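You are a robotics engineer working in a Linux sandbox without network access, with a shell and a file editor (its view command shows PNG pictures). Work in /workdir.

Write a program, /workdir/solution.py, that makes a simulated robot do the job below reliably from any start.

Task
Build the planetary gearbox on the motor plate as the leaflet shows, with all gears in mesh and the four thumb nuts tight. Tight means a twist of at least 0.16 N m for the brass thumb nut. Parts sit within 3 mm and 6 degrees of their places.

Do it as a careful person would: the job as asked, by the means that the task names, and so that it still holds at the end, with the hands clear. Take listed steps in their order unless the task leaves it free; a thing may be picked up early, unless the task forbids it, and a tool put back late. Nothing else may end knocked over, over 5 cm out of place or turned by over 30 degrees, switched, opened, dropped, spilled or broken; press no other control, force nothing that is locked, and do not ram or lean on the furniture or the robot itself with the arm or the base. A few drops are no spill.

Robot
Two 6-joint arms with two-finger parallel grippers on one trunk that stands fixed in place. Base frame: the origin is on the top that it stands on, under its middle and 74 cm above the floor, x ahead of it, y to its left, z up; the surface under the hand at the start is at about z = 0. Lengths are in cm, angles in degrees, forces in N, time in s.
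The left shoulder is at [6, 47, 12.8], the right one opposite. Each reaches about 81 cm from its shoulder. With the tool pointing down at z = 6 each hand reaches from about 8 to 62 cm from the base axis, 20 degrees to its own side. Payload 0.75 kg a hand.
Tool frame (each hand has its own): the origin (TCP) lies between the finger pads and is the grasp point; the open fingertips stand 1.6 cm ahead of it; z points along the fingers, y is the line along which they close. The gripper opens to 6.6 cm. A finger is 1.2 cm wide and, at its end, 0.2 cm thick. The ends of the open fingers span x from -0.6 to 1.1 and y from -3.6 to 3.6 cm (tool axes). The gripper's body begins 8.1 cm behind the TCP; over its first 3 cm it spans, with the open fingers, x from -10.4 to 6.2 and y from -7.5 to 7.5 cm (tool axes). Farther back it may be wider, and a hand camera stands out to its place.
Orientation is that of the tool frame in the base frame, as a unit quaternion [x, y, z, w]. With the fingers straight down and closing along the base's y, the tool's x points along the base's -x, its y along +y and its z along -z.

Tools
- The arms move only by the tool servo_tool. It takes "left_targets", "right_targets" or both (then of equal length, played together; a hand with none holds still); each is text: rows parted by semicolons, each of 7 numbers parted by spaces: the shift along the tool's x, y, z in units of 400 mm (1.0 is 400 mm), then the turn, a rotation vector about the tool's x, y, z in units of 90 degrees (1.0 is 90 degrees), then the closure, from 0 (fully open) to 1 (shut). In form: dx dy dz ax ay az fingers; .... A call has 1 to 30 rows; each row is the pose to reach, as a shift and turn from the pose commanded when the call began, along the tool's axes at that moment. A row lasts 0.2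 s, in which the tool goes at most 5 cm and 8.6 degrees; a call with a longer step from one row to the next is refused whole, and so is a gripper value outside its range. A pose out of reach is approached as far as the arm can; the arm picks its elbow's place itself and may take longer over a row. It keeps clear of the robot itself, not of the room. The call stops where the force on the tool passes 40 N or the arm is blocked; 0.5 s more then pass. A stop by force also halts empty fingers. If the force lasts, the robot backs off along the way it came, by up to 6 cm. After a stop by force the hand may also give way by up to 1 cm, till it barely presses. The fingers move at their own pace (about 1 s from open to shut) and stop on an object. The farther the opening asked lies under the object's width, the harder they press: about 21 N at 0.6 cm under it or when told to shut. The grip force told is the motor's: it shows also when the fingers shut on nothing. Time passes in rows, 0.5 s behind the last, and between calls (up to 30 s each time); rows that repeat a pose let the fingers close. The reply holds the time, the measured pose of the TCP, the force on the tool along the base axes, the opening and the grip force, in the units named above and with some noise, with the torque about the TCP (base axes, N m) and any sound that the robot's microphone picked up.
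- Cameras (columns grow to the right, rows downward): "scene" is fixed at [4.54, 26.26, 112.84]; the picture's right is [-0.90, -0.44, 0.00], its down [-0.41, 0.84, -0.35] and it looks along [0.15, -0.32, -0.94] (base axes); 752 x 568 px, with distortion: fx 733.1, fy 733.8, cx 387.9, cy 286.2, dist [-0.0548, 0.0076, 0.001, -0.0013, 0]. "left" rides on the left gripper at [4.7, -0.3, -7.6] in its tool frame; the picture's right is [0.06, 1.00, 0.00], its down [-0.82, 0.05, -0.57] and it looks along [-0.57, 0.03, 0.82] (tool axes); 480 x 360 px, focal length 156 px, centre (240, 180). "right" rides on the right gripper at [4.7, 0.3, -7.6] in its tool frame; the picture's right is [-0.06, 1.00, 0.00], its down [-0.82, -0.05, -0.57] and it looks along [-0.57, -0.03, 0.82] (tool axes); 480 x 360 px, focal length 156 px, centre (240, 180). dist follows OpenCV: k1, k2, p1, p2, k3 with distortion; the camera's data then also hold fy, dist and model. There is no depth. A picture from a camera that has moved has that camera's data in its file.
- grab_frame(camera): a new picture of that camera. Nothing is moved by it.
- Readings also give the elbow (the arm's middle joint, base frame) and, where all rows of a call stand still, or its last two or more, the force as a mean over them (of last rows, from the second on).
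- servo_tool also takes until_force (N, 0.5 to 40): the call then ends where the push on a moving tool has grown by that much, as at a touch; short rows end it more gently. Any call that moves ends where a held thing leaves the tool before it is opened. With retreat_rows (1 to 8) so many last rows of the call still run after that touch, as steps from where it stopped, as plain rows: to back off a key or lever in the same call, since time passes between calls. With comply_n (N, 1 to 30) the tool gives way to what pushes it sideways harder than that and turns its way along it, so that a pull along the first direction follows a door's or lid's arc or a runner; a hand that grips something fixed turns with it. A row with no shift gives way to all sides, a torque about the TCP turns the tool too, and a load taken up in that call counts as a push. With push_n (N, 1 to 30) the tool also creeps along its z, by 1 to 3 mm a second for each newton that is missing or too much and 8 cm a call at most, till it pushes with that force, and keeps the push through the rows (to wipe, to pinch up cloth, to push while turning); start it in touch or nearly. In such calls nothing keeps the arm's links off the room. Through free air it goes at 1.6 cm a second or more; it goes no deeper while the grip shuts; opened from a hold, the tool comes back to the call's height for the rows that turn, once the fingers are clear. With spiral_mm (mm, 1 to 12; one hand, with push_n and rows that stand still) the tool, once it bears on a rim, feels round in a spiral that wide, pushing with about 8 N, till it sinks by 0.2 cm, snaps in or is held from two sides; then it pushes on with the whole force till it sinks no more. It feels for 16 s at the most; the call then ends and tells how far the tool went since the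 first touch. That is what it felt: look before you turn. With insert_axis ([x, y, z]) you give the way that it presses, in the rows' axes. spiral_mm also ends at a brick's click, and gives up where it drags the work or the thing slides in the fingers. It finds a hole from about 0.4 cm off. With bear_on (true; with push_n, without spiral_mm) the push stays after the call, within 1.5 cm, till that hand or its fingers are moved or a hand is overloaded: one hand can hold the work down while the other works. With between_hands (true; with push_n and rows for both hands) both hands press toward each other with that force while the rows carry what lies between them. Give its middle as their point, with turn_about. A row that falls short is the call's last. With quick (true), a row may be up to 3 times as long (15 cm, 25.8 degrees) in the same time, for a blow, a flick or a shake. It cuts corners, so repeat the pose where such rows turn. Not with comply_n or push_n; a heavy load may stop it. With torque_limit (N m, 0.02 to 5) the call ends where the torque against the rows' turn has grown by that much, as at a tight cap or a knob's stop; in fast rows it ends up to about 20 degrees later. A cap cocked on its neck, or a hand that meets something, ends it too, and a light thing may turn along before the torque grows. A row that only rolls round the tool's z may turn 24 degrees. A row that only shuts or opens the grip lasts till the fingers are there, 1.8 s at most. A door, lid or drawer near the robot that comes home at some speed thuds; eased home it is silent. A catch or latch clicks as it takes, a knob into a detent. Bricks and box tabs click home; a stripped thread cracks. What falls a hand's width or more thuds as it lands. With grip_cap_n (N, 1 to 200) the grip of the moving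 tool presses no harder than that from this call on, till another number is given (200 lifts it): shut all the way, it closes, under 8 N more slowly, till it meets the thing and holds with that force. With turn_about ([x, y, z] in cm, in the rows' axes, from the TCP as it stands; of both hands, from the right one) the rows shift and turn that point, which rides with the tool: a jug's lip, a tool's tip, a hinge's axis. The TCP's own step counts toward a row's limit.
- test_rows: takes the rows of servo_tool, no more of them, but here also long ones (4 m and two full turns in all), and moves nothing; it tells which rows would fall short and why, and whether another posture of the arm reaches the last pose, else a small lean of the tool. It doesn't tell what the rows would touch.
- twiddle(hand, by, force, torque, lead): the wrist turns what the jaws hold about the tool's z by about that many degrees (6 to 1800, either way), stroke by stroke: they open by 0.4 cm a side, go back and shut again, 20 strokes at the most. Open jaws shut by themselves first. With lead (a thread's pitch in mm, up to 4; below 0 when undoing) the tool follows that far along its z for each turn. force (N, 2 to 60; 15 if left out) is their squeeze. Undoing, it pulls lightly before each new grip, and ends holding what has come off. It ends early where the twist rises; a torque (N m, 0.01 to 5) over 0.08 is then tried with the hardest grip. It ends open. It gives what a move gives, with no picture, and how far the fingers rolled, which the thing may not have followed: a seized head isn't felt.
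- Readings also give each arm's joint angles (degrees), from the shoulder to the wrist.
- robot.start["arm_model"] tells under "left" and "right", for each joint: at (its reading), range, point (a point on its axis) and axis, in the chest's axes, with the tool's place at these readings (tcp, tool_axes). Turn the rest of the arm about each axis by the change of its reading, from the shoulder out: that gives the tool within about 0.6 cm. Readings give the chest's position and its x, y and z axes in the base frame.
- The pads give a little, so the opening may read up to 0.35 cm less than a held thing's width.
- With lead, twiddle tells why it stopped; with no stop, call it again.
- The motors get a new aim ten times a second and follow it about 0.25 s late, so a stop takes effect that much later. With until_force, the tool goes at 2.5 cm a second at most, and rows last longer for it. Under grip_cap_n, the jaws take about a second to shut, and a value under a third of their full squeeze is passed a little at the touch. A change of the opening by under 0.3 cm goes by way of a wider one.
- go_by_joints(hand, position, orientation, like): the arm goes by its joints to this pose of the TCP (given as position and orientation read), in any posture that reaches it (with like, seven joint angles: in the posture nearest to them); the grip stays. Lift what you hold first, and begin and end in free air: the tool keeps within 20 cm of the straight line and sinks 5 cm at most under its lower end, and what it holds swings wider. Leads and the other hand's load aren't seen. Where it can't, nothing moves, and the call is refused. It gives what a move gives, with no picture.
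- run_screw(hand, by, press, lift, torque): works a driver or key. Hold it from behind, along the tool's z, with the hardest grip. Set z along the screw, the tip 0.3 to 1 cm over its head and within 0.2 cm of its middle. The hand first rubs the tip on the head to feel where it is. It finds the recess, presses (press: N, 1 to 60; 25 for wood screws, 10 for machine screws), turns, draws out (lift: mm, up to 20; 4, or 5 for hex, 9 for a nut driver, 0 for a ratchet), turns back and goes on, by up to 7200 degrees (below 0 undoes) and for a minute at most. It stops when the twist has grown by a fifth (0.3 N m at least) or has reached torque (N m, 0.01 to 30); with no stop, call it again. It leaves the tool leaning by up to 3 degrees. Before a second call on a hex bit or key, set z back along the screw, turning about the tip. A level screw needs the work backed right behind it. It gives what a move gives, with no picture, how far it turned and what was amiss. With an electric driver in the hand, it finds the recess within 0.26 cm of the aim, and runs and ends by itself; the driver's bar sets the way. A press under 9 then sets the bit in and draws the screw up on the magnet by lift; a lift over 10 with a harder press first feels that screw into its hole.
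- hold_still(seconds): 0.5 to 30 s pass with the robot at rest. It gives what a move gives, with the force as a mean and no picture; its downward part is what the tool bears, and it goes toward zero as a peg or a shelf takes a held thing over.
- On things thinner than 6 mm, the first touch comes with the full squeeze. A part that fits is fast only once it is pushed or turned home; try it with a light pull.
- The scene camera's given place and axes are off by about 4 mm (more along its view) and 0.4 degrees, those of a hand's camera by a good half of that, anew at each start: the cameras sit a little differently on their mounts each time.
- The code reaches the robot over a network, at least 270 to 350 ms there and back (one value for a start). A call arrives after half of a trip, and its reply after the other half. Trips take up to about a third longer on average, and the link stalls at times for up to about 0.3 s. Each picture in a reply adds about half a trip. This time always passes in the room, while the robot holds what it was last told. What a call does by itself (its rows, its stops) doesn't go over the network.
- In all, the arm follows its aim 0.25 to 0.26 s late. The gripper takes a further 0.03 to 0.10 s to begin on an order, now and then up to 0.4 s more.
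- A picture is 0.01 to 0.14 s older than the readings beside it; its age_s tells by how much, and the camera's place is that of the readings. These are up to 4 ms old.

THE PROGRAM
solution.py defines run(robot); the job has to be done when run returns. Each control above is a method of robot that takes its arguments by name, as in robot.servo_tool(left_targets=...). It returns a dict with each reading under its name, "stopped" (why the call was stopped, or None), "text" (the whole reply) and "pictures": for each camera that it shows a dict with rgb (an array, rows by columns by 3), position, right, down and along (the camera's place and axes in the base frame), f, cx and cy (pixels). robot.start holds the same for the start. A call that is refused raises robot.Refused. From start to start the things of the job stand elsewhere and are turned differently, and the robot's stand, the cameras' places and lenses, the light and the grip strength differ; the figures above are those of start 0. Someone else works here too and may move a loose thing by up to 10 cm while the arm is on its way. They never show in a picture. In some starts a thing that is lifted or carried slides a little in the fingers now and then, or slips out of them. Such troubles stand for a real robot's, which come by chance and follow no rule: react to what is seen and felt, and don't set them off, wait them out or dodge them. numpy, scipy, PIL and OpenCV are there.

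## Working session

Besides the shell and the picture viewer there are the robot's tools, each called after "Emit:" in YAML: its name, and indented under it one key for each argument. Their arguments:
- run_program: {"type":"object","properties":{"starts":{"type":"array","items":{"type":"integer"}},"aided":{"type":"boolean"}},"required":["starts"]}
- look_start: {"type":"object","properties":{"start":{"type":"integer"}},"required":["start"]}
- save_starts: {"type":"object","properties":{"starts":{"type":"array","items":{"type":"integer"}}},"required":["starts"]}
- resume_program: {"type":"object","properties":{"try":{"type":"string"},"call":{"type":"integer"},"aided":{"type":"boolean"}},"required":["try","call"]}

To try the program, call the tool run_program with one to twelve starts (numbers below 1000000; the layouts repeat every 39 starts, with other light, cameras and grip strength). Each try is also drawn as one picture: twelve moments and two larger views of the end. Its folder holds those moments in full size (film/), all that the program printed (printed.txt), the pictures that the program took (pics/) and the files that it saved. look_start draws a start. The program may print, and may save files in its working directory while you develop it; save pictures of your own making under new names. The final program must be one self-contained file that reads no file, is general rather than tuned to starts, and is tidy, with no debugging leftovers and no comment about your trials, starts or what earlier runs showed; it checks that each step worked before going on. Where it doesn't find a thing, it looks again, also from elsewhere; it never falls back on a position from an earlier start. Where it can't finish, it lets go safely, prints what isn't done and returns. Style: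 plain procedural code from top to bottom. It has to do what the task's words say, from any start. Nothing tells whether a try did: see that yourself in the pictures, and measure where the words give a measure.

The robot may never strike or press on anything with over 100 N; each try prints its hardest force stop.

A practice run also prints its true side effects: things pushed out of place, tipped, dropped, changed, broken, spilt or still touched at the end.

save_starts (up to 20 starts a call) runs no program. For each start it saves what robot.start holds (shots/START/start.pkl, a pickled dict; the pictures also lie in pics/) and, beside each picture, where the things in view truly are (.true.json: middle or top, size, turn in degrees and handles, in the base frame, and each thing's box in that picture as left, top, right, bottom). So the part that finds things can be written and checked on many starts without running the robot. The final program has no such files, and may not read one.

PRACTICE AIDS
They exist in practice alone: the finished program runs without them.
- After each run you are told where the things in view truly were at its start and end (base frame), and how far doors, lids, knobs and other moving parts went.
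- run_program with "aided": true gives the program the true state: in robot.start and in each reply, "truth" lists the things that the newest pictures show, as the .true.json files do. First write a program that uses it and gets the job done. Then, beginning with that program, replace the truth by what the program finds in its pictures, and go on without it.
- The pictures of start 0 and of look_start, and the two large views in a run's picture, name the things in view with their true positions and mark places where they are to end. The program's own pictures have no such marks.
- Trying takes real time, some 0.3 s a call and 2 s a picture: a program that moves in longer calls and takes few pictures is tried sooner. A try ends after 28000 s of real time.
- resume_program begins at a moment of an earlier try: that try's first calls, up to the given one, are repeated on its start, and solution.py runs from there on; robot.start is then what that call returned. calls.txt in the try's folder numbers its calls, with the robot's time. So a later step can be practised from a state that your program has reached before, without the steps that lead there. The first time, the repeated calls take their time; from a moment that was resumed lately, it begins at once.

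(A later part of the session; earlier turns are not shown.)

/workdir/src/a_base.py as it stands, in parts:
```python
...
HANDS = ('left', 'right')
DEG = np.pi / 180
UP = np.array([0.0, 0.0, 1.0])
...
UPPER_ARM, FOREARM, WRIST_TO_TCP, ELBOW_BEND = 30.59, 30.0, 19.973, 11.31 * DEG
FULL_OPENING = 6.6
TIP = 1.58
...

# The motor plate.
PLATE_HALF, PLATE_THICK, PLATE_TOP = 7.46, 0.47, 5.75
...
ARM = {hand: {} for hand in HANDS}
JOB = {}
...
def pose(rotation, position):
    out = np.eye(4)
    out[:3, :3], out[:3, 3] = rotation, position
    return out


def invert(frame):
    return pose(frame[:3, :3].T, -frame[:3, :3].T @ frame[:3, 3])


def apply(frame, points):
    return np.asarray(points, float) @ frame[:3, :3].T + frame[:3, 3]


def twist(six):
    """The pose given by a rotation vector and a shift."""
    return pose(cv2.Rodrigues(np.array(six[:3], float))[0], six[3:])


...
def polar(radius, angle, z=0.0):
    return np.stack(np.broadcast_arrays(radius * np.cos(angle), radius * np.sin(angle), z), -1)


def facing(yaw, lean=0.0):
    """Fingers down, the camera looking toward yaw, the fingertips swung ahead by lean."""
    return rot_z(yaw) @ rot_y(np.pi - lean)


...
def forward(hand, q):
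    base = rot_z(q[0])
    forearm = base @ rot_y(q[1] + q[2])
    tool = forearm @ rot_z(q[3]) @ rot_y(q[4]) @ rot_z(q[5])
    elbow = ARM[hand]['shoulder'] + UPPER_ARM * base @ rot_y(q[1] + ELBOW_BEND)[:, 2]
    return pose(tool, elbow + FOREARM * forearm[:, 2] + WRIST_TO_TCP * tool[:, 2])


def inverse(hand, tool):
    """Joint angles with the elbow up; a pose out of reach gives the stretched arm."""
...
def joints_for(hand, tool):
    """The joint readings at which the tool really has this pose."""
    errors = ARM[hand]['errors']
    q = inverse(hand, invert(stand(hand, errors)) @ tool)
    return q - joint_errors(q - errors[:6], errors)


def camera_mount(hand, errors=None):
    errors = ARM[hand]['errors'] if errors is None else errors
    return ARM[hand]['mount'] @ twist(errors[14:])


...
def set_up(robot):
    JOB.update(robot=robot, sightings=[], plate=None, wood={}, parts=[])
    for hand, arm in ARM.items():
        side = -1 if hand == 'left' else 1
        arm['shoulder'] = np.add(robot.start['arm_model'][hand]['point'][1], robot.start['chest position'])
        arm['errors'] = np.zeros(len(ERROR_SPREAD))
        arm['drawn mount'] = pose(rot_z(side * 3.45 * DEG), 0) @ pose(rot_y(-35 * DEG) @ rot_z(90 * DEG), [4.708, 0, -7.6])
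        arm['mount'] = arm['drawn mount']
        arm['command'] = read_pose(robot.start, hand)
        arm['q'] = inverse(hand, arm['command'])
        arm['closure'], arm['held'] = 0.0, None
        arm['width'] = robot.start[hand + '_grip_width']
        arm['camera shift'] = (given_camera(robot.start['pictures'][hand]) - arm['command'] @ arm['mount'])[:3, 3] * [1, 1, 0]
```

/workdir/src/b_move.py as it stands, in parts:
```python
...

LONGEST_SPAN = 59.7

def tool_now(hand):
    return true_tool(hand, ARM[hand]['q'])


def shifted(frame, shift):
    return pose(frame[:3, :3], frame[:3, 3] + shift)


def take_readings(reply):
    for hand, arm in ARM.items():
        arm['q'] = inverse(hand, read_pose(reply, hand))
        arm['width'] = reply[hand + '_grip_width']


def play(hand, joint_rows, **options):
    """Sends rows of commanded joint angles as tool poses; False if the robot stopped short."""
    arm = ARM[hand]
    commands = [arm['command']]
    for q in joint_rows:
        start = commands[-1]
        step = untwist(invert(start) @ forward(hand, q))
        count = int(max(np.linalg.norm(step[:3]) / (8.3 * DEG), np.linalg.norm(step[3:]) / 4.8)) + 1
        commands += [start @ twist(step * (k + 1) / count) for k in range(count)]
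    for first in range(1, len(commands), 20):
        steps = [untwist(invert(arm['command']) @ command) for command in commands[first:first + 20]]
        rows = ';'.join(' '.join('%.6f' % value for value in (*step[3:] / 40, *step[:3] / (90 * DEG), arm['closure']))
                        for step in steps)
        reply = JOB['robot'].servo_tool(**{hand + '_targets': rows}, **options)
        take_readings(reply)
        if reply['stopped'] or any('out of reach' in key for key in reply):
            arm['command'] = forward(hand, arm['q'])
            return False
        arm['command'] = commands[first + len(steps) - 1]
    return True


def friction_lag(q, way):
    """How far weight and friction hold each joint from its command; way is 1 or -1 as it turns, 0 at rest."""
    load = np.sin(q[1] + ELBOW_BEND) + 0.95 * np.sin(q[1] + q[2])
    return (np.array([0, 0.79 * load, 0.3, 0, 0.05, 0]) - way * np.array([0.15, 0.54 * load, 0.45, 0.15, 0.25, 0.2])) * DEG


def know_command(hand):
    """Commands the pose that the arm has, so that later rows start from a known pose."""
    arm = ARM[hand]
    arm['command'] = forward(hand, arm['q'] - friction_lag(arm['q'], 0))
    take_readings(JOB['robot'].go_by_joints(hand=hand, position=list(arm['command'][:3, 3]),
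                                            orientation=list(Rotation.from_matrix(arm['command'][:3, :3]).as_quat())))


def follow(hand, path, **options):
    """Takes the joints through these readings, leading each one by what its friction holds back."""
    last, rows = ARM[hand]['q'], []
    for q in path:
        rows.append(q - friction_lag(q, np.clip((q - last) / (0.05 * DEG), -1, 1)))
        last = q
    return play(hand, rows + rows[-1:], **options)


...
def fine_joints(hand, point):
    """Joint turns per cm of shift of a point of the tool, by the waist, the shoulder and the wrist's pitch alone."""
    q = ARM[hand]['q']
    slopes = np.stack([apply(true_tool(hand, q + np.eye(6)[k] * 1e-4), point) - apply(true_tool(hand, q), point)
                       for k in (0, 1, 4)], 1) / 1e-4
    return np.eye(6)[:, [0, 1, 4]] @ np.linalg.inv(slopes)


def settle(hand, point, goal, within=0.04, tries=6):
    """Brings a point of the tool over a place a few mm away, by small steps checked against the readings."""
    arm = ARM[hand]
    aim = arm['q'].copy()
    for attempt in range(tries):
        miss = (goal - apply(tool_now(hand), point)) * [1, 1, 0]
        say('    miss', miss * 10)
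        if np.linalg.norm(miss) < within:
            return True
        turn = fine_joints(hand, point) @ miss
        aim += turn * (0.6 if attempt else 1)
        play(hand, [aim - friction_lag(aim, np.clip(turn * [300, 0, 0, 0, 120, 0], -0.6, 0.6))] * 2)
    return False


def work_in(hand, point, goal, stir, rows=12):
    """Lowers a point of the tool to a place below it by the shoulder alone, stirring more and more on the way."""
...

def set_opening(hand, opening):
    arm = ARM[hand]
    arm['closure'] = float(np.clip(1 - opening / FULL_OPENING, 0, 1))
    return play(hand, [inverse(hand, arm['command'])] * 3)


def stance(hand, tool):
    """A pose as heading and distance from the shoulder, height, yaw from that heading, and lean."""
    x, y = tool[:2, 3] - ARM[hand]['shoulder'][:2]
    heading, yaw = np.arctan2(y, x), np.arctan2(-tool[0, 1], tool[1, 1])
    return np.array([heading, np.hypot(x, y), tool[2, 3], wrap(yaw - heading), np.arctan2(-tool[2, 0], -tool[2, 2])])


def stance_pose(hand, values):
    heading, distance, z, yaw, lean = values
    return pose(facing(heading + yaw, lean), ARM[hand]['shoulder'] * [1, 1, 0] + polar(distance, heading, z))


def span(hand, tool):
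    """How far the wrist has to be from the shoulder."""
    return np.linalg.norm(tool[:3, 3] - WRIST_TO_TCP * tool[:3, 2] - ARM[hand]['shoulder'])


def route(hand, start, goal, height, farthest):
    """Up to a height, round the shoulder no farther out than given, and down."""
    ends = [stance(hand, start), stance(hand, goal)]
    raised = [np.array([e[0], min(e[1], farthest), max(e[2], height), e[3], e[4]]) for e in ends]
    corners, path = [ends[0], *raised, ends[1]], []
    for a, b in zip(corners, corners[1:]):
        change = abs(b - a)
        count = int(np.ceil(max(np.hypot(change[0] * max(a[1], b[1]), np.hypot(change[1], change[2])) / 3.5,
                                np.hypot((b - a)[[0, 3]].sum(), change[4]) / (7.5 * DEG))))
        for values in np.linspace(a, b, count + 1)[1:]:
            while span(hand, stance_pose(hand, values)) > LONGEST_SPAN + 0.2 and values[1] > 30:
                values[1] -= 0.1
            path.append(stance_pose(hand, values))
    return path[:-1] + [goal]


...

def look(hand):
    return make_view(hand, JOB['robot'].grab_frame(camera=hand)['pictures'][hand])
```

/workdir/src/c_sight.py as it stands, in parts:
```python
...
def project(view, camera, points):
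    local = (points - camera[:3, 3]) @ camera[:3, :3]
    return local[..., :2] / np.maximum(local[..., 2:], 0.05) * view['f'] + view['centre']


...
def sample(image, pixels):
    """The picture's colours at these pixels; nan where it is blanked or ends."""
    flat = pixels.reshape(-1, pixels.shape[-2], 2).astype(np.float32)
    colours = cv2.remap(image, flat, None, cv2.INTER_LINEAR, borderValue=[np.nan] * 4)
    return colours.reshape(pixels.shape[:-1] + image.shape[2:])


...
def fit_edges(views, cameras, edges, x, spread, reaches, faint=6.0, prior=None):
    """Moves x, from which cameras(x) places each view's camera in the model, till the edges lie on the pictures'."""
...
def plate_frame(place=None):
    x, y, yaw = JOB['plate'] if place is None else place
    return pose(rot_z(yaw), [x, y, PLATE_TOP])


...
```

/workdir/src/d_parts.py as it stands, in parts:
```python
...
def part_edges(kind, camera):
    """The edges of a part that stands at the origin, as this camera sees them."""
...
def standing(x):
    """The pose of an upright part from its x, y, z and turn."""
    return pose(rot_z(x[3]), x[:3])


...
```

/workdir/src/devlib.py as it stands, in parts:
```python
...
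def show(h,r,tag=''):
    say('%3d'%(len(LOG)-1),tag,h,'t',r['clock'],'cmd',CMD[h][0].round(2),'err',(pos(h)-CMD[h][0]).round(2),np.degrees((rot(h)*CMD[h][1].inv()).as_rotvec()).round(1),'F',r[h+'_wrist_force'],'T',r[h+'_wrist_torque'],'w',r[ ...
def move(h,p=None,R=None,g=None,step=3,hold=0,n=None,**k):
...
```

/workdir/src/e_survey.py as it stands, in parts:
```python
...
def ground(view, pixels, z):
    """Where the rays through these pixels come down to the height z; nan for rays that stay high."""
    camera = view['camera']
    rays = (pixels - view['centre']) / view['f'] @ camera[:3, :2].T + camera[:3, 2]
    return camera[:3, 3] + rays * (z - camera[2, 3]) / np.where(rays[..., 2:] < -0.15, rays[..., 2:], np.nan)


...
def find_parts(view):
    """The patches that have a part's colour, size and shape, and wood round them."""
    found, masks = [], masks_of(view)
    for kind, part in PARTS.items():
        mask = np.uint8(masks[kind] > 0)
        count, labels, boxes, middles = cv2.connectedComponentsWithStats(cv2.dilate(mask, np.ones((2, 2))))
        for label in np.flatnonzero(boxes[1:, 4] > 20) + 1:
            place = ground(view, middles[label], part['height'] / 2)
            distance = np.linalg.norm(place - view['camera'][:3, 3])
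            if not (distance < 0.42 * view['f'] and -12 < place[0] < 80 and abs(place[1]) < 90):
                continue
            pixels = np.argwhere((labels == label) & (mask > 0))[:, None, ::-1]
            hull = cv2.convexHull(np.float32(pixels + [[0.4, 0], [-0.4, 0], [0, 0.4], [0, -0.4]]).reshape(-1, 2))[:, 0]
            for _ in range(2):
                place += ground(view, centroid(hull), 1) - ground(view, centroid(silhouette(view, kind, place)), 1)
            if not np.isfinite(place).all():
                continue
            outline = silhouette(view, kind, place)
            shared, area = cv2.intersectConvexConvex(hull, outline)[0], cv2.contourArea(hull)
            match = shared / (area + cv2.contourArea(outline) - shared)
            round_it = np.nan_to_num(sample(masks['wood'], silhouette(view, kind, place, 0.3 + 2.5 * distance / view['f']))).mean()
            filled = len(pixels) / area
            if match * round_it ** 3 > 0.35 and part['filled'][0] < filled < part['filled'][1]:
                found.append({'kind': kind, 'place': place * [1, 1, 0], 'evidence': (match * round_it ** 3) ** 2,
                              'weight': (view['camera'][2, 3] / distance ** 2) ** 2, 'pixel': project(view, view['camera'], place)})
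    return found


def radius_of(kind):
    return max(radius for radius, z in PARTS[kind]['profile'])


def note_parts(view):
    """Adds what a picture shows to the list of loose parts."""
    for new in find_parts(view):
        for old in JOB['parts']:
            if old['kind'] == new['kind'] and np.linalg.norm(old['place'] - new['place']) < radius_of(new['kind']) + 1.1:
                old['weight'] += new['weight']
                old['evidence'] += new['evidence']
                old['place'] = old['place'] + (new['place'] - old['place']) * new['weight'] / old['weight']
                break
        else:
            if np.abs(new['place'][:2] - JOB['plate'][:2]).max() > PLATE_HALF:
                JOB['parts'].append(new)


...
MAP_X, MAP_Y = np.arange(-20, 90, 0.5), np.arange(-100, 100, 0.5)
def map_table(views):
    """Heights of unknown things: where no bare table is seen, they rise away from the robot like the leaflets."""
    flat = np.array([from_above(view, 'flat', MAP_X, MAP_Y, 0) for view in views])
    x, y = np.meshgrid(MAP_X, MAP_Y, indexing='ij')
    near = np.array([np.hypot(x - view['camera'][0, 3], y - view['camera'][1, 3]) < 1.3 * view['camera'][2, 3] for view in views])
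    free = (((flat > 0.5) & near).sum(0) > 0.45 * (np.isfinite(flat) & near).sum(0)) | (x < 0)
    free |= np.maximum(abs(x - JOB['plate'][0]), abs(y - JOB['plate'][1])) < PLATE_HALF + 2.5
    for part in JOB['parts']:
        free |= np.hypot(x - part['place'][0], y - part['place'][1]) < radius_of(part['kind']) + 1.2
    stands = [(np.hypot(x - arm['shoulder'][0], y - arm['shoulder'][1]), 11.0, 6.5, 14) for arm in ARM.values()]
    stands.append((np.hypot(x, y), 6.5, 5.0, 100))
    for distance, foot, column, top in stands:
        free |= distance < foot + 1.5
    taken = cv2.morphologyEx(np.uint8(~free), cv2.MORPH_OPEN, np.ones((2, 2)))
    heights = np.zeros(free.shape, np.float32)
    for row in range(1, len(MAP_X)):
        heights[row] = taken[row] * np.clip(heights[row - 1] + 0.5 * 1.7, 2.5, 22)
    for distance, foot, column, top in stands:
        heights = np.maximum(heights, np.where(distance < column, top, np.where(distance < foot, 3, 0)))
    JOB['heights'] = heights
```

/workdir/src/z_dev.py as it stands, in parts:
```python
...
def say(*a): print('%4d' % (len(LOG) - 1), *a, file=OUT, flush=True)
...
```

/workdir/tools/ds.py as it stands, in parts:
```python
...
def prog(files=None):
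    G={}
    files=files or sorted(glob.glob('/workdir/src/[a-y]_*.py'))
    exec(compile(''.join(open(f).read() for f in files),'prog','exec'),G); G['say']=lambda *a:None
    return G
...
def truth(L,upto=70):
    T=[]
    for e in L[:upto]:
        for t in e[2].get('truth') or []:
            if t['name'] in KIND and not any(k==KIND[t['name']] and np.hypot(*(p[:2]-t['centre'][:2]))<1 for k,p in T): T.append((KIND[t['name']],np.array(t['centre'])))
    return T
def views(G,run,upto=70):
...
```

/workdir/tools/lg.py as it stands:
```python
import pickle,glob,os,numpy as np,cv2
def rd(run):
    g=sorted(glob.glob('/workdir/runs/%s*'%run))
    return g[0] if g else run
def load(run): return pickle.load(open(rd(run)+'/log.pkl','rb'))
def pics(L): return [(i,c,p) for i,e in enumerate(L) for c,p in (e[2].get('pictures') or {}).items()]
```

View /workdir/view/a.png

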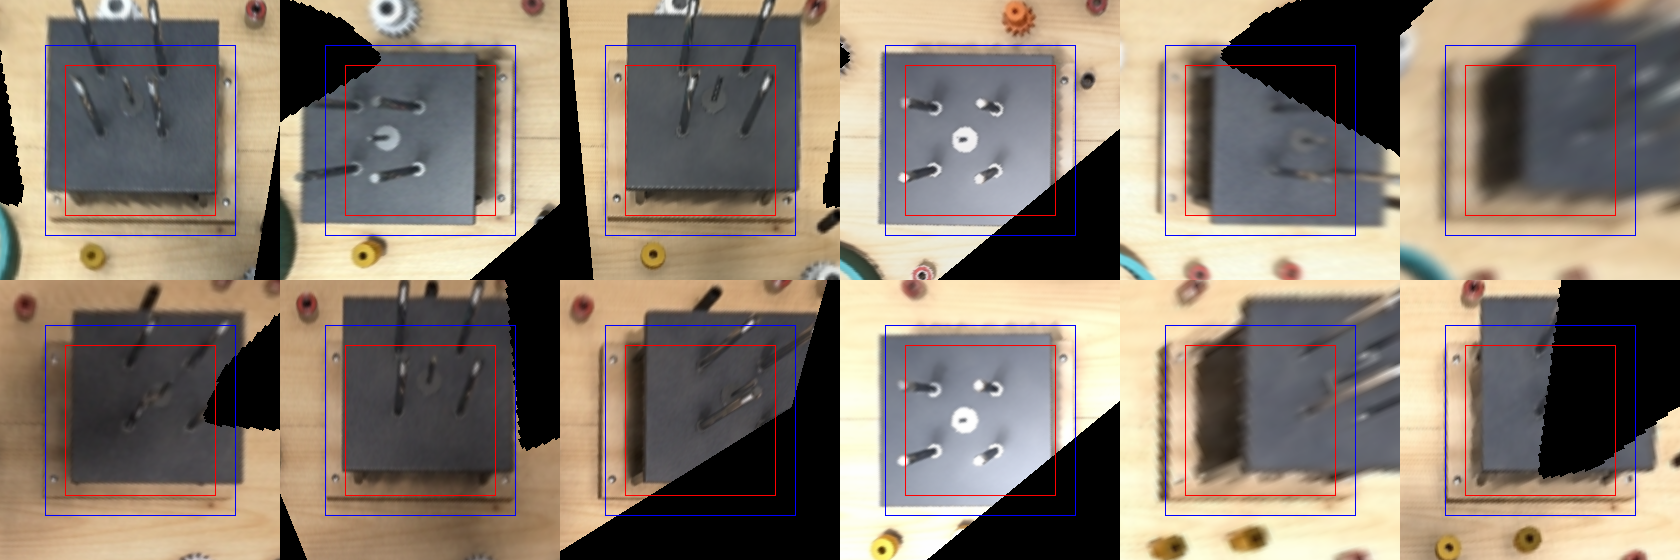

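```bash
cd /workdir; python - <<'E'
s=open('/workdir/src/a_base.py').read()
a=s.index("# The motor plate."); b=s.index("ARM = {")
s=s[:a]+'''# The motor plate on its board; the pins' top is measured from the plate.
PLATE_HALF, PLATE_THICK, PLATE_TOP, BOARD_HALF = 7.46, 0.47, 5.75, (7.8, 9.6)
ORBIT, PIN_TOP, TOOTH_TOP = 3.75, 5.66, 1.2

# The parts, in the leaflet's order. profile: radii and heights; filled: the share of its outline that has its colour;
# grip: the fingertips' height, the place along the pads, the width; entry and seat: heights of its foot over the plate.
PARTS = {
    'sun': dict(count=1, height=3.3, profile=[(1.7, 0), (1.7, 1.2), (0.94, 3.3)], filled=(0.3, 2),
                grip=(1.8, 0.3, 1.9), entry=2.25, seat=0.0, teeth=12, pitch_radius=1.5),
    'bearing': dict(count=4, height=1.1, profile=[(1.1, 0), (1.1, 1.1)], filled=(0.2, 2),
                    grip=(0.2, 0.3, 2.2), entry=PIN_TOP, seat=0.0),
    'planet': dict(count=4, height=2.3, profile=[(2.45, 0), (2.45, 1.2), (1.48, 2.3)], filled=(0.3, 2),
                   grip=(1.38, 0.3, 3.0), entry=TOOTH_TOP, seat=0.0, teeth=18, pitch_radius=2.25),
    'ring': dict(count=1, height=2.4, profile=[(7.15, 0), (7.15, 2.4)], filled=(0.1, 0.7),
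                 grip=(1.38, 0.3, 0.85), entry=TOOTH_TOP, seat=0.0, teeth=48, pitch_radius=6.0),
    'spacer': dict(count=4, height=2.6, profile=[(0.65, 0), (0.65, 2.6)], filled=(0.3, 2),
                   grip=(1.5, 0.3, 1.3), entry=PIN_TOP, seat=1.1),
    'brace': dict(count=1, height=1.0, profile=[(4.3, 0), (4.3, 1.0)], filled=(0.2, 0.8),
                  grip=(0.2, 0.35, 3.3), entry=PIN_TOP, seat=3.7),
    'nut': dict(count=4, height=1.7, profile=[(0.8, 0), (1.2, 0.72), (1.2, 1.7)], filled=(0.2, 2),
                grip=(0.7, 0.1, 2.35), entry=PIN_TOP, seat=4.7)}
RING_WALL = 6.72

'''+s[b:]
s=s.replace("wood={}, parts=[])","wood={}, parts=[], built=[], placers=[], room=None)")
s=s.replace("arm['closure'], arm['held'] = 0.0, None","arm['closure'], arm['held'], arm['sure'] = 0.0, None, False")
open('/workdir/src/a_base.py','w').write(s)

s=open('/workdir/src/b_move.py').read()
s=s.replace("LONGEST_SPAN = 59.7","LONGEST_SPAN = 60.0")
s=s.replace("""            arm['command'] = forward(hand, arm['q'])
            return False""","""            guess_command(hand)
            return False""")
a=s.index("def know_command"); b=s.index("def follow")
s=s[:a]+'''def guess_command(hand):
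    """After a stop, the pose that the arm was last told is known only from where it rests."""
    arm = ARM[hand]
    arm['command'], arm['sure'] = forward(hand, arm['q'] - friction_lag(arm['q'], 0)), False


def know_command(hand):
    """Commands the pose that the arm has, so that later rows start from a known pose."""
    arm = ARM[hand]
    if not arm['sure']:
        guess_command(hand)
        take_readings(JOB['robot'].go_by_joints(hand=hand, position=list(arm['command'][:3, 3]),
                                                orientation=list(Rotation.from_matrix(arm['command'][:3, :3]).as_quat())))
        arm['sure'] = True


'''+s[b:]
a=s.index("def settle"); b=s.index("def set_opening")
s=s[:a]+'''def work_in(hand, point, goal, stir, wiggle=0.0, rows=12):
    """Lowers a point of the tool to a place below it by the shoulder alone, stirring and twisting more and more on the way."""
    q, slopes = ARM[hand]['q'], fine_joints(hand, point)
    miss, commands = goal - apply(tool_now(hand), point), []
    for k in range(1, rows + 1):
        share = min(k / 8.4, 1)
        aim = q + slopes @ (miss * [1, 1, share] + polar(stir * share * (k < rows), k * 2 * np.pi / 5))
        aim[5] += wiggle * k / rows * (k < rows) * np.sin(k * 2 * np.pi / 7)
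        commands.append(aim - friction_lag(aim, np.array([0, 1, 0, 0, 0, 0])))
    return play(hand, commands)


'''+s[b:]
s=s.replace("""def set_opening(hand, opening):
    arm = ARM[hand]
    arm['closure'] = float(np.clip(1 - opening / FULL_OPENING, 0, 1))
    return play(hand, [inverse(hand, arm['command'])] * 3)""","""def want_opening(hand, opening):
    ARM[hand]['closure'] = float(np.clip(1 - opening / FULL_OPENING, 0, 1))


def set_opening(hand, opening):
    want_opening(hand, opening)
    return play(hand, [inverse(hand, ARM[hand]['command'])] * 3)""")
a=s.index("def route"); b=s.index("def look")
s=s[:a]+'''def within_reach(hand, tool):
    """This pose, drawn toward the shoulder as far as the arm needs it."""
    wrist = tool[:3, 3] - WRIST_TO_TCP * tool[:3, 2] - ARM[hand]['shoulder']
    share = np.sqrt(max((LONGEST_SPAN + 0.1) ** 2 - wrist[2] ** 2, 1)) / np.hypot(*wrist[:2])
    return shifted(tool, wrist * [1, 1, 0] * min(share - 1, 0))


def route(hand, start, goal, height, farthest):
    """Up to a height, round the shoulder no farther out than given, and down."""
    ends = [stance(hand, start), stance(hand, goal)]
    raised = [np.r_[end[:2], max(end[2], height), end[3:]] for end in ends]
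    drawn_in = [np.r_[end[0], min(end[1], farthest), end[2:]] for end in raised]
    corners, path = [ends[0], raised[0], *drawn_in, raised[1], ends[1]], []
    for a, b in zip(corners, corners[1:]):
        change = abs(b - a)
        count = int(np.ceil(max(np.hypot(change[0] * max(a[1], b[1]), np.hypot(change[1], change[2])) / 3.5,
                                np.hypot((b - a)[[0, 3]].sum(), change[4]) / (7.5 * DEG))))
        path += [stance_pose(hand, values) for values in np.linspace(a, b, count + 1)[1:]]
    return [within_reach(hand, tool) for tool in path[:-1] + [goal]]


'''+s[b:]
open('/workdir/src/b_move.py','w').write(s)

s=open('/workdir/src/e_survey.py').read()
s=s.replace("""                found.append({'kind': kind, 'place': place * [1, 1, 0], 'evidence': (match * round_it ** 3) ** 2,
                              'weight': (view['camera'][2, 3] / distance ** 2) ** 2, 'pixel': project(view, view['camera'], place)})""",
"""                weight = (view['camera'][2, 3] / distance ** 2) ** 2
                arms = (((ground(view, pixels, place[2]) - place) @ [1, 1j, 0]) ** 4).mean()
                found.append({'kind': kind, 'place': place * [1, 1, 0], 'evidence': (match * round_it ** 3) ** 2, 'weight': weight,
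                              'arms': weight * arms, 'pixel': project(view, view['camera'], place), 'tries': 0})""")
s=s.replace("""                old['weight'] += new['weight']
                old['evidence'] += new['evidence']
""","""                for name in ('weight', 'evidence', 'arms'):
                    old[name] += new[name]
""")
s=s.replace("""    JOB['heights'] = heights
""","""    layers = [np.uint8(heights > level) for level in range(24)]
    JOB['room'] = np.array([cv2.distanceTransform(1 - layer, cv2.DIST_L2, 3) - cv2.distanceTransform(layer, cv2.DIST_L2, 3)
                            for layer in layers]) / 2
""")
s=s.replace('''"""Heights of unknown things: where no bare table is seen, they rise away from the robot like the leaflets."""''','''"""The room left at each height. Where no bare table is seen, something rises away from the robot like a leaflet."""''')
open('/workdir/src/e_survey.py','w').write(s)
E
cat >> src/d_parts.py <<'E'


def fit_held(hand, view, spread):
    """Corrects the pose of the held part in the tool's frame; gives the share of its edges that were found."""
    held, mount = ARM[hand]['held'], camera_mount(hand)
    spread = np.r_[[1.5 * DEG] * 2, 3 * DEG if held['kind'] == 'brace' else 1e-4, spread]
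    fit = fit_edges([view], lambda x: [invert(held['grip'] @ twist(x)) @ mount], lambda camera: part_edges(held['kind'], camera),
                    np.zeros(6), spread, (5, 3, 2, 1.5))
    if fit['share'] > 0.5:
        held['grip'] = held['grip'] @ twist(fit['x'])
    say('   held', fit['x'] * [57, 57, 57, 1, 1, 1], round(fit['share'], 2), ARM[hand]['width'])
    return fit['share']


def tooth_turn(view, frame, kind):
    """How far a gear's teeth are turned in this frame, and how clearly they show."""
    teeth, colour = PARTS[kind]['teeth'], {'sun': [1, 0, -1], 'planet': [0, 0, 1], 'ring': [-1, 1, 0]}[kind]
    angles = np.arange(teeth * 12) * np.pi / 6 / teeth
    points = apply(frame, polar(PARTS[kind]['pitch_radius'] + np.array([[-0.08], [0], [0.08]]), angles, TOOTH_TOP))
    values = (sample(view['image'], project(view, view['camera'], points)) @ colour).mean(0)
    values -= np.mean([np.roll(values, k) for k in range(-6, 6)], 0)
    wave = np.nansum(values * np.exp(1j * teeth * angles)) / len(angles)
    return np.angle(wave) / teeth, abs(wave)
E
cat > src/f_plan.py <<'E'


# ---------------------------------------------------------------- poses and ways that touch nothing

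JOINT_LIMITS = np.array([[-168, -100, 6, -168, -100, -166], [168, 66, 170, 168, 121, 166]]) * DEG
HOVER, OPEN_BY, RELAY_COST = 4.5, 1.4, 2.5


def grid(xs, ys, zs):
    return np.stack(np.meshgrid(xs, ys, zs), -1).reshape(-1, 3)


BODY = np.concatenate([grid(np.linspace(-2.3, 2.3, 4), np.linspace(-8.5, 8.5, 18), [-6.8]),
                       grid(np.linspace(2, 7, 6), np.linspace(-2.5, 2.5, 5), [-7.4, -11]),
                       grid(np.linspace(-10.5, -4, 6), np.linspace(-3.5, 3.5, 7), [-8.6]),
                       grid([-12.5], np.linspace(-3.5, 3.5, 7), [-10, -15])])


def gripper_points(opening):
    points = [BODY]
    for up in np.arange(0, 8, 0.6):
        xs = np.linspace(max(-0.15 - 0.39 * up, -2.8), 0.86 + 0.2 * up + (up > 5), 2 + int(up))
        ys = opening / 2 + np.array([0.1 * up, min(0.22 + 0.43 * up, 2.6)])
        points.append(grid(xs, np.r_[ys, -ys], [TIP - up]))
    return np.concatenate(points)


def seat_of(kind, index):
    """The middle of a fitted part's foot, in the plate's frame."""
    return polar(ORBIT * (PARTS[kind]['count'] == 4), (index + 0.5) * np.pi / 2, PARTS[kind]['seat'])


def known_posts(apart_from=None, within=0.5):
    """The parts and pins as upright tubes: x, y, inner radius, outer radius, top."""
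    things = [(part['kind'], part['place']) for part in JOB['parts'] if part['evidence'] > 0.3]
    things += [(kind, apply(plate_frame(), seat_of(kind, index))) for kind, index in JOB['built']]
    posts = [(*place[:2], 6.3 if kind == 'ring' else -9, radius, place[2] + z)
             for kind, place in things for radius, z in PARTS[kind]['profile'][1:]]
    posts = np.array(posts + [(*apply(plate_frame(), seat_of('nut', index))[:2], -9, 0.4, PLATE_TOP + PIN_TOP) for index in range(4)])
    return posts if apart_from is None else posts[np.hypot(*(posts[:, :2] - apart_from[:2]).T) > within]


def gaps(points, posts):
    """For each set of points, the gap to the plate, its board, the unknown things and each post."""
    x, y, z = np.moveaxis(np.float32(points), -1, 0)
    across, along = abs(x - JOB['plate'][0]), abs(y - JOB['plate'][1])
    cells = [np.clip(index, 0, size - 1).astype(int)
             for index, size in zip((z - 0.5, 2 * (x - MAP_X[0]) + 0.5, 2 * (y - MAP_Y[0]) + 0.5), JOB['room'].shape)]
    out = [np.maximum(np.maximum(across, along) - PLATE_HALF, z - PLATE_TOP),
           np.maximum(np.maximum(across - BOARD_HALF[0], along - BOARD_HALF[1]), z - 1.3), JOB['room'][tuple(cells)] - 0.8]
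    for post_x, post_y, inner, outer, top in np.float32(posts):
        distance = np.sqrt((x - post_x) ** 2 + (y - post_y) ** 2)
        out.append(np.maximum(np.maximum(distance - outer, inner - distance), z - top))
    return np.stack([gap.min(-1) for gap in out], -1)


def placed(tools, points):
    tools = np.array(tools)
    return points @ tools[:, :3, :3].transpose(0, 2, 1) + tools[:, None, :3, 3]


def travel(hand, goal):
    """Takes the lowest and shortest way to a pose that keeps the hand and its load clear of everything."""
    arm = ARM[hand]
    know_command(hand)
    ways = [route(hand, tool_now(hand), goal, height, farthest) for height in (8, 12, 17, 22, 28) for farthest in (80, 46, 34)]
    if JOB['room'] is None:
        return follow(hand, [joints_for(hand, tool) for tool in ways[12]])
    points, posts = gripper_points(arm['width'])[::2], known_posts()
    if arm['held']:
        radii = np.linspace(0, radius_of(arm['held']['kind']) + 0.3, 6)[:, None]
        points = np.r_[points, apply(arm['held']['grip'], polar(radii, np.arange(20) * np.pi / 10).reshape(-1, 3))]

    def cost(way):
        tight = np.maximum(2 - gaps(placed(way, points), posts).min(0), 0)
        return (tight ** 2).sum() + 0.02 * len(way) + 0.01 * np.mean([tool[2, 3] for tool in way])

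    return follow(hand, [joints_for(hand, tool) for tool in min(ways, key=cost)])


def grasp(kind, style):
    """The tool's pose in the frame of a part; the style is its lean and, on the ring, the side of the middle."""
    (lean, side), (tip, along, _) = style, PARTS[kind]['grip']
    rotation = facing(45 * DEG * (kind == 'brace'), lean * DEG)
    return pose(rotation, np.array([0, side * RING_WALL, tip + 0.5 * abs(np.sin(lean * DEG))]) - rotation @ [along, 0, TIP])


def styles_of(kind):
    return [(lean, side) for lean in (0, 10, -10, 20, -20, 30, -30, 40) for side in ((-1, 1) if kind == 'ring' else (0,))]


def grasp_options(kind, place, turn, headroom, hands=HANDS):
    """For each hand and style, the cost and the turn of the best grasp of a part that stands at this place."""
    on_plate = place[2] > 3
    turns = turn + np.arange(0, 360, 90 if kind == 'brace' else 15) * DEG
    points = gripper_points(PARTS[kind]['grip'][2] + (0.8 if on_plate else OPEN_BY))
    posts = known_posts(place, 0.5 if on_plate else min(radius_of(kind) + 0.5, 3))
    posts, options = posts[np.hypot(*(posts[:, :2] - place[:2]).T) < 23], {}
    for style in styles_of(kind):
        tools = [standing(np.r_[place, one]) @ grasp(kind, style) for one in turns]
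        spots = placed(tools, points)
        room = np.c_[gaps(spots, posts)[:, int(on_plate):], spots[:, :len(BODY), 2].min(1) - 1]
        crowding = (4 * np.maximum(0.9 - room, 0) ** 2 + 5 * (room < 0.1)).sum(1) + (style[0] / (16 if on_plate else 35)) ** 2
        for hand in hands:
            for tool, one, cost in zip(tools, turns, crowding):
                longest = max(span(hand, tool), span(hand, shifted(tool, UP * headroom)))
                q = joints_for(hand, tool) if longest < LONGEST_SPAN else JOINT_LIMITS[0]
                cost += 0.3 * max(longest - 58.5, 0) + 0.15 * q[5] ** 2
                if ((q > JOINT_LIMITS[0]) & (q < JOINT_LIMITS[1])).all() and cost < options.get((hand, style), [np.inf])[0]:
                    options[hand, style] = cost, one
    return options


def pick_options(part):
    options = grasp_options(part['kind'], part['place'], np.angle(part['arms']) / 4, 2.5)
    return {key: (cost + 1.5 * part['tries'], turn) for key, (cost, turn) in options.items()}


def seat_options(kind, index):
    options = grasp_options(kind, apply(plate_frame(), seat_of(kind, index)), JOB['plate'][2] + 45 * DEG,
                            PIN_TOP + 0.5 - PARTS[kind]['seat'], JOB['placers'])
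    return {key: value for key, value in options.items() if kind != 'nut' or key[1][0] == 0}


def best_pair(first, second):
    """The cost, and the hand and style, of the best grip that serves at both ends of a move."""
    return min(((first[key][0] + second[key][0], key) for key in first if key in second), default=(np.inf, None))


def free_spots(kind, hands, near):
    """The ten best bare places on the table for these hands."""
    spots = grid(np.arange(9, 52, 3.0), np.arange(-45, 46, 3.0), [0])
    room = gaps(spots[:, None], known_posts()).min(1) - radius_of(kind)
    room -= 9 * (np.abs(spots[:, :2] - JOB['plate'][:2]).max(1) < PLATE_HALF + radius_of(kind) + 4)
    costs = 0.03 * np.linalg.norm(spots - near, axis=1) + np.maximum(4.5 - room, 0) ** 2
    for hand in hands:
        costs += (0.1 * (np.hypot(*(spots[:, :2] - ARM[hand]['shoulder'][:2]).T) - 37)) ** 2
    return [spots[k] for k in np.argsort(costs)[:10] if room[k] > 1]


def choose_move(kind):
    """The easiest next move for a part of this kind: onto the plate, or to a spot from which it gets there."""
    free = [index for index in range(PARTS[kind]['count']) if (kind, index) not in JOB['built']]
    parts = sorted((part for part in JOB['parts'] if part['kind'] == kind), key=lambda part: -part['evidence'])[:len(free)]
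    seats, moves = {index: seat_options(kind, index) for index in free}, []
    easiest = min(seats.values(), key=lambda options: min(options.values(), default=(np.inf,)))
    picks = [(part, pick_options(part)) for part in parts]
    for part, options in picks:
        for index in free:
            cost, key = best_pair(options, seats[index])
            if key:
                moves.append(dict(cost=cost, part=part, key=key, turn=options[key][1], index=index, end_turn=seats[index][key][1]))
    for part, options in picks if easiest else ():
        least = min(options.values(), default=(np.inf,))[0] + min(easiest.values())[0] + RELAY_COST
        if least < min((move['cost'] for move in moves), default=np.inf):
            for spot in free_spots(kind, [min(one, key=one.get)[0] for one in (options, easiest)], part['place']):
                there = grasp_options(kind, spot, 0, 2.5)
                cost, key = best_pair(options, there)
                cost += best_pair(there, easiest)[0] + RELAY_COST + 3 * part.get('relays', 0)
                if cost < np.inf:
                    moves.append(dict(cost=cost, part=part, key=key, turn=options[key][1], spot=spot, end_turn=there[key][1]))
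    return min(moves, key=lambda move: move['cost'], default=None)
E
cat > tools/t14.py <<'E'
from ds import *
import time
G=prog(); ims=[]
for run in ['018_start%d'%s for s in map(int,sys.argv[1:])]:
    L,V=views(G,run,61); G['learn_wood'](V); J=G['JOB']; T=truth(L)
    far=[h for h in G['HANDS'] if np.hypot(*(J['plate'][:2]-G['ARM'][h]['shoulder'][:2]))>68]; J['placers']=[h for h in G['HANDS'] if h not in far]
    V=[v for v in V if v['name'] not in far]
    for v in V: G['note_parts'](v)
    G['map_table'](V); print(run,J['plate'])
    for kind,P in G['PARTS'].items():
        out=[]; t0=time.time()
        while sum(k==kind for k,i in J['built'])<P['count'] and len(out)<10:
            m=G['choose_move'](kind)
            if not m: out.append('NONE'); break
            p=m['part']; out.append('(%.0f,%.0f)%s%d>%s %.1f'%(*p['place'][:2],m['key'][0][0].upper(),m['key'][1][0],m.get('index',m.get('spot',[0,0]).__getitem__(slice(0,2))),m['cost']))
            if 'spot' in m: p['place']=m['spot']; p['relays']=p.get('relays',0)+1
            else: J['parts']=[q for q in J['parts'] if q is not p]; J['built'].append((kind,m['index']))
        print('  ',kind,' | '.join(out),'%.0fs'%(time.time()-t0))
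E
cd tools; python t14.py 5 12 15 33
```

```text
018_start5 [32.94 -0.09 -0.01]
   sun (35,-18)R0>0 1.3 0s
   bearing (45,-27)R10>2 0.5 | (30,-30)R0>3 0.6 | (34,-36)R0>1 0.7 | (47,-12)R10>0 2.2 1s
   planet (19,-12)R0>2 0.0 | (44,-36)R0>3 0.3 | (27,-22)R0>1 0.5 | (45,2)L10>0 1.3 1s
   ring (22,20)L0>0 0.3 0s
   spacer (36,-31)R0>2 0.0 | (46,-18)R0>3 0.0 | (48,-22)R0>1 0.4 | (25,-13)R10>0 0.5 1s
   brace (39,36)L0>0 0.1 0s
   nut (16,-0)R0>2 0.2 | (47,16)L0>0 0.2 | (11,33)L0>1 0.4 | (21,5)R0>3 0.7 1s
018_start12 [ 33.62 -10.44  -0.02]
   sun (46,-14)R0>0 1.2 0s
   bearing (20,-14)R0>0 0.4 | (20,-5)R0>1 0.4 | (21,-33)R10>2 0.5 | (48,-22)R0>3 1.1 1s
   planet (38,-28)R0>0 0.0 | (36,-51)R0>2 0.0 | (47,-33)R0>1 0.3 | (42,5)R20>3 2.3 1s
   ring (16,6)R0>0 0.4 0s
   spacer (36,-35)R0>3 0.0 | (27,-24)R0>1 0.0 | (50,-44)R0>2 0.3 | (39,-21)R10>0 1.0 1s
   brace (36,20)L0>[18.  6.] 2.7 | (18,6)R0>0 0.1 0s
   nut (51,26)L0>[18.  0.] 2.7 | (18,0)R0>1 0.2 | (13,27)L0>[18.  0.] 2.7 | (18,0)R0>3 0.2 | (39,32)L0>[18.  0.] 2.7 | (18,0)R0>2 0.2 | (51,15)L0>[18.  0.] 2.8 | (18,0)R0>0 0.2 5s
018_start15 [33.23 29.68 -0.01]
   sun (40,-15)R0>[18.  3.] 3.7 | (18,3)L0>0 1.2 1s
   bearing (17,-7)L0>3 0.4 | (45,41)L0>0 0.4 | (48,15)L10>1 0.8 | (48,21)L-10>2 1.2 1s
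   planet (17,24)L0>3 0.0 | (17,14)L0>1 0.0 | (6,17)L0>0 0.2 | (57,-1)R40>[18. -3.] 5.9 | (18,-3)L0>2 0.3 1s
   ring (29,51)L0>0 0.3 0s
   spacer (39,14)L0>1 0.0 | (37,-3)L10>0 0.5 | (41,-2)L10>3 0.5 | (45,29)L0>2 0.8 1s
   brace (39,70)L0>0 0.1 0s
   nut (16,35)L0>1 0.2 | (21,69)L0>0 0.2 | (51,51)L0>3 1.8 | (14,57)L-30>[15. 12.] 5.3 | (15,12)L0>2 0.2 1s
018_start33 [33.36 14.92 -0.01]
   sun (8,-10)L0>0 1.3 0s
   bearing (33,3)L0>3 0.4 | (50,4)L10>1 0.8 | (35,-8)L-10>2 2.2 | (48,17)L10>0 2.6 1s
   planet (16,16)L0>3 0.0 | (29,-5)L0>1 0.1 | (43,-1)L10>0 0.8 | (36,-21)R0>[21. -3.] 2.8 | (21,-3)L0>2 0.3 1s
   ring (39,33)L0>0 0.4 0s
   spacer (10,18)L0>0 0.0 | (47,-15)R0>[21.  0.] 2.5 | (21,0)L0>2 0.0 | (42,-26)R0>[18. -3.] 2.5 | (18,-3)L0>3 0.0 | (21,-18)R0>[18. -3.] 2.5 | (18,-3)L0>1 0.0 3s
   brace (35,57)L0>0 0.1 0s
   nut (53,44)L0>0 0.2 | (52,55)L0>2 0.2 | (15,22)L0>3 0.2 | (48,21)L0>1 0.3 1s
```

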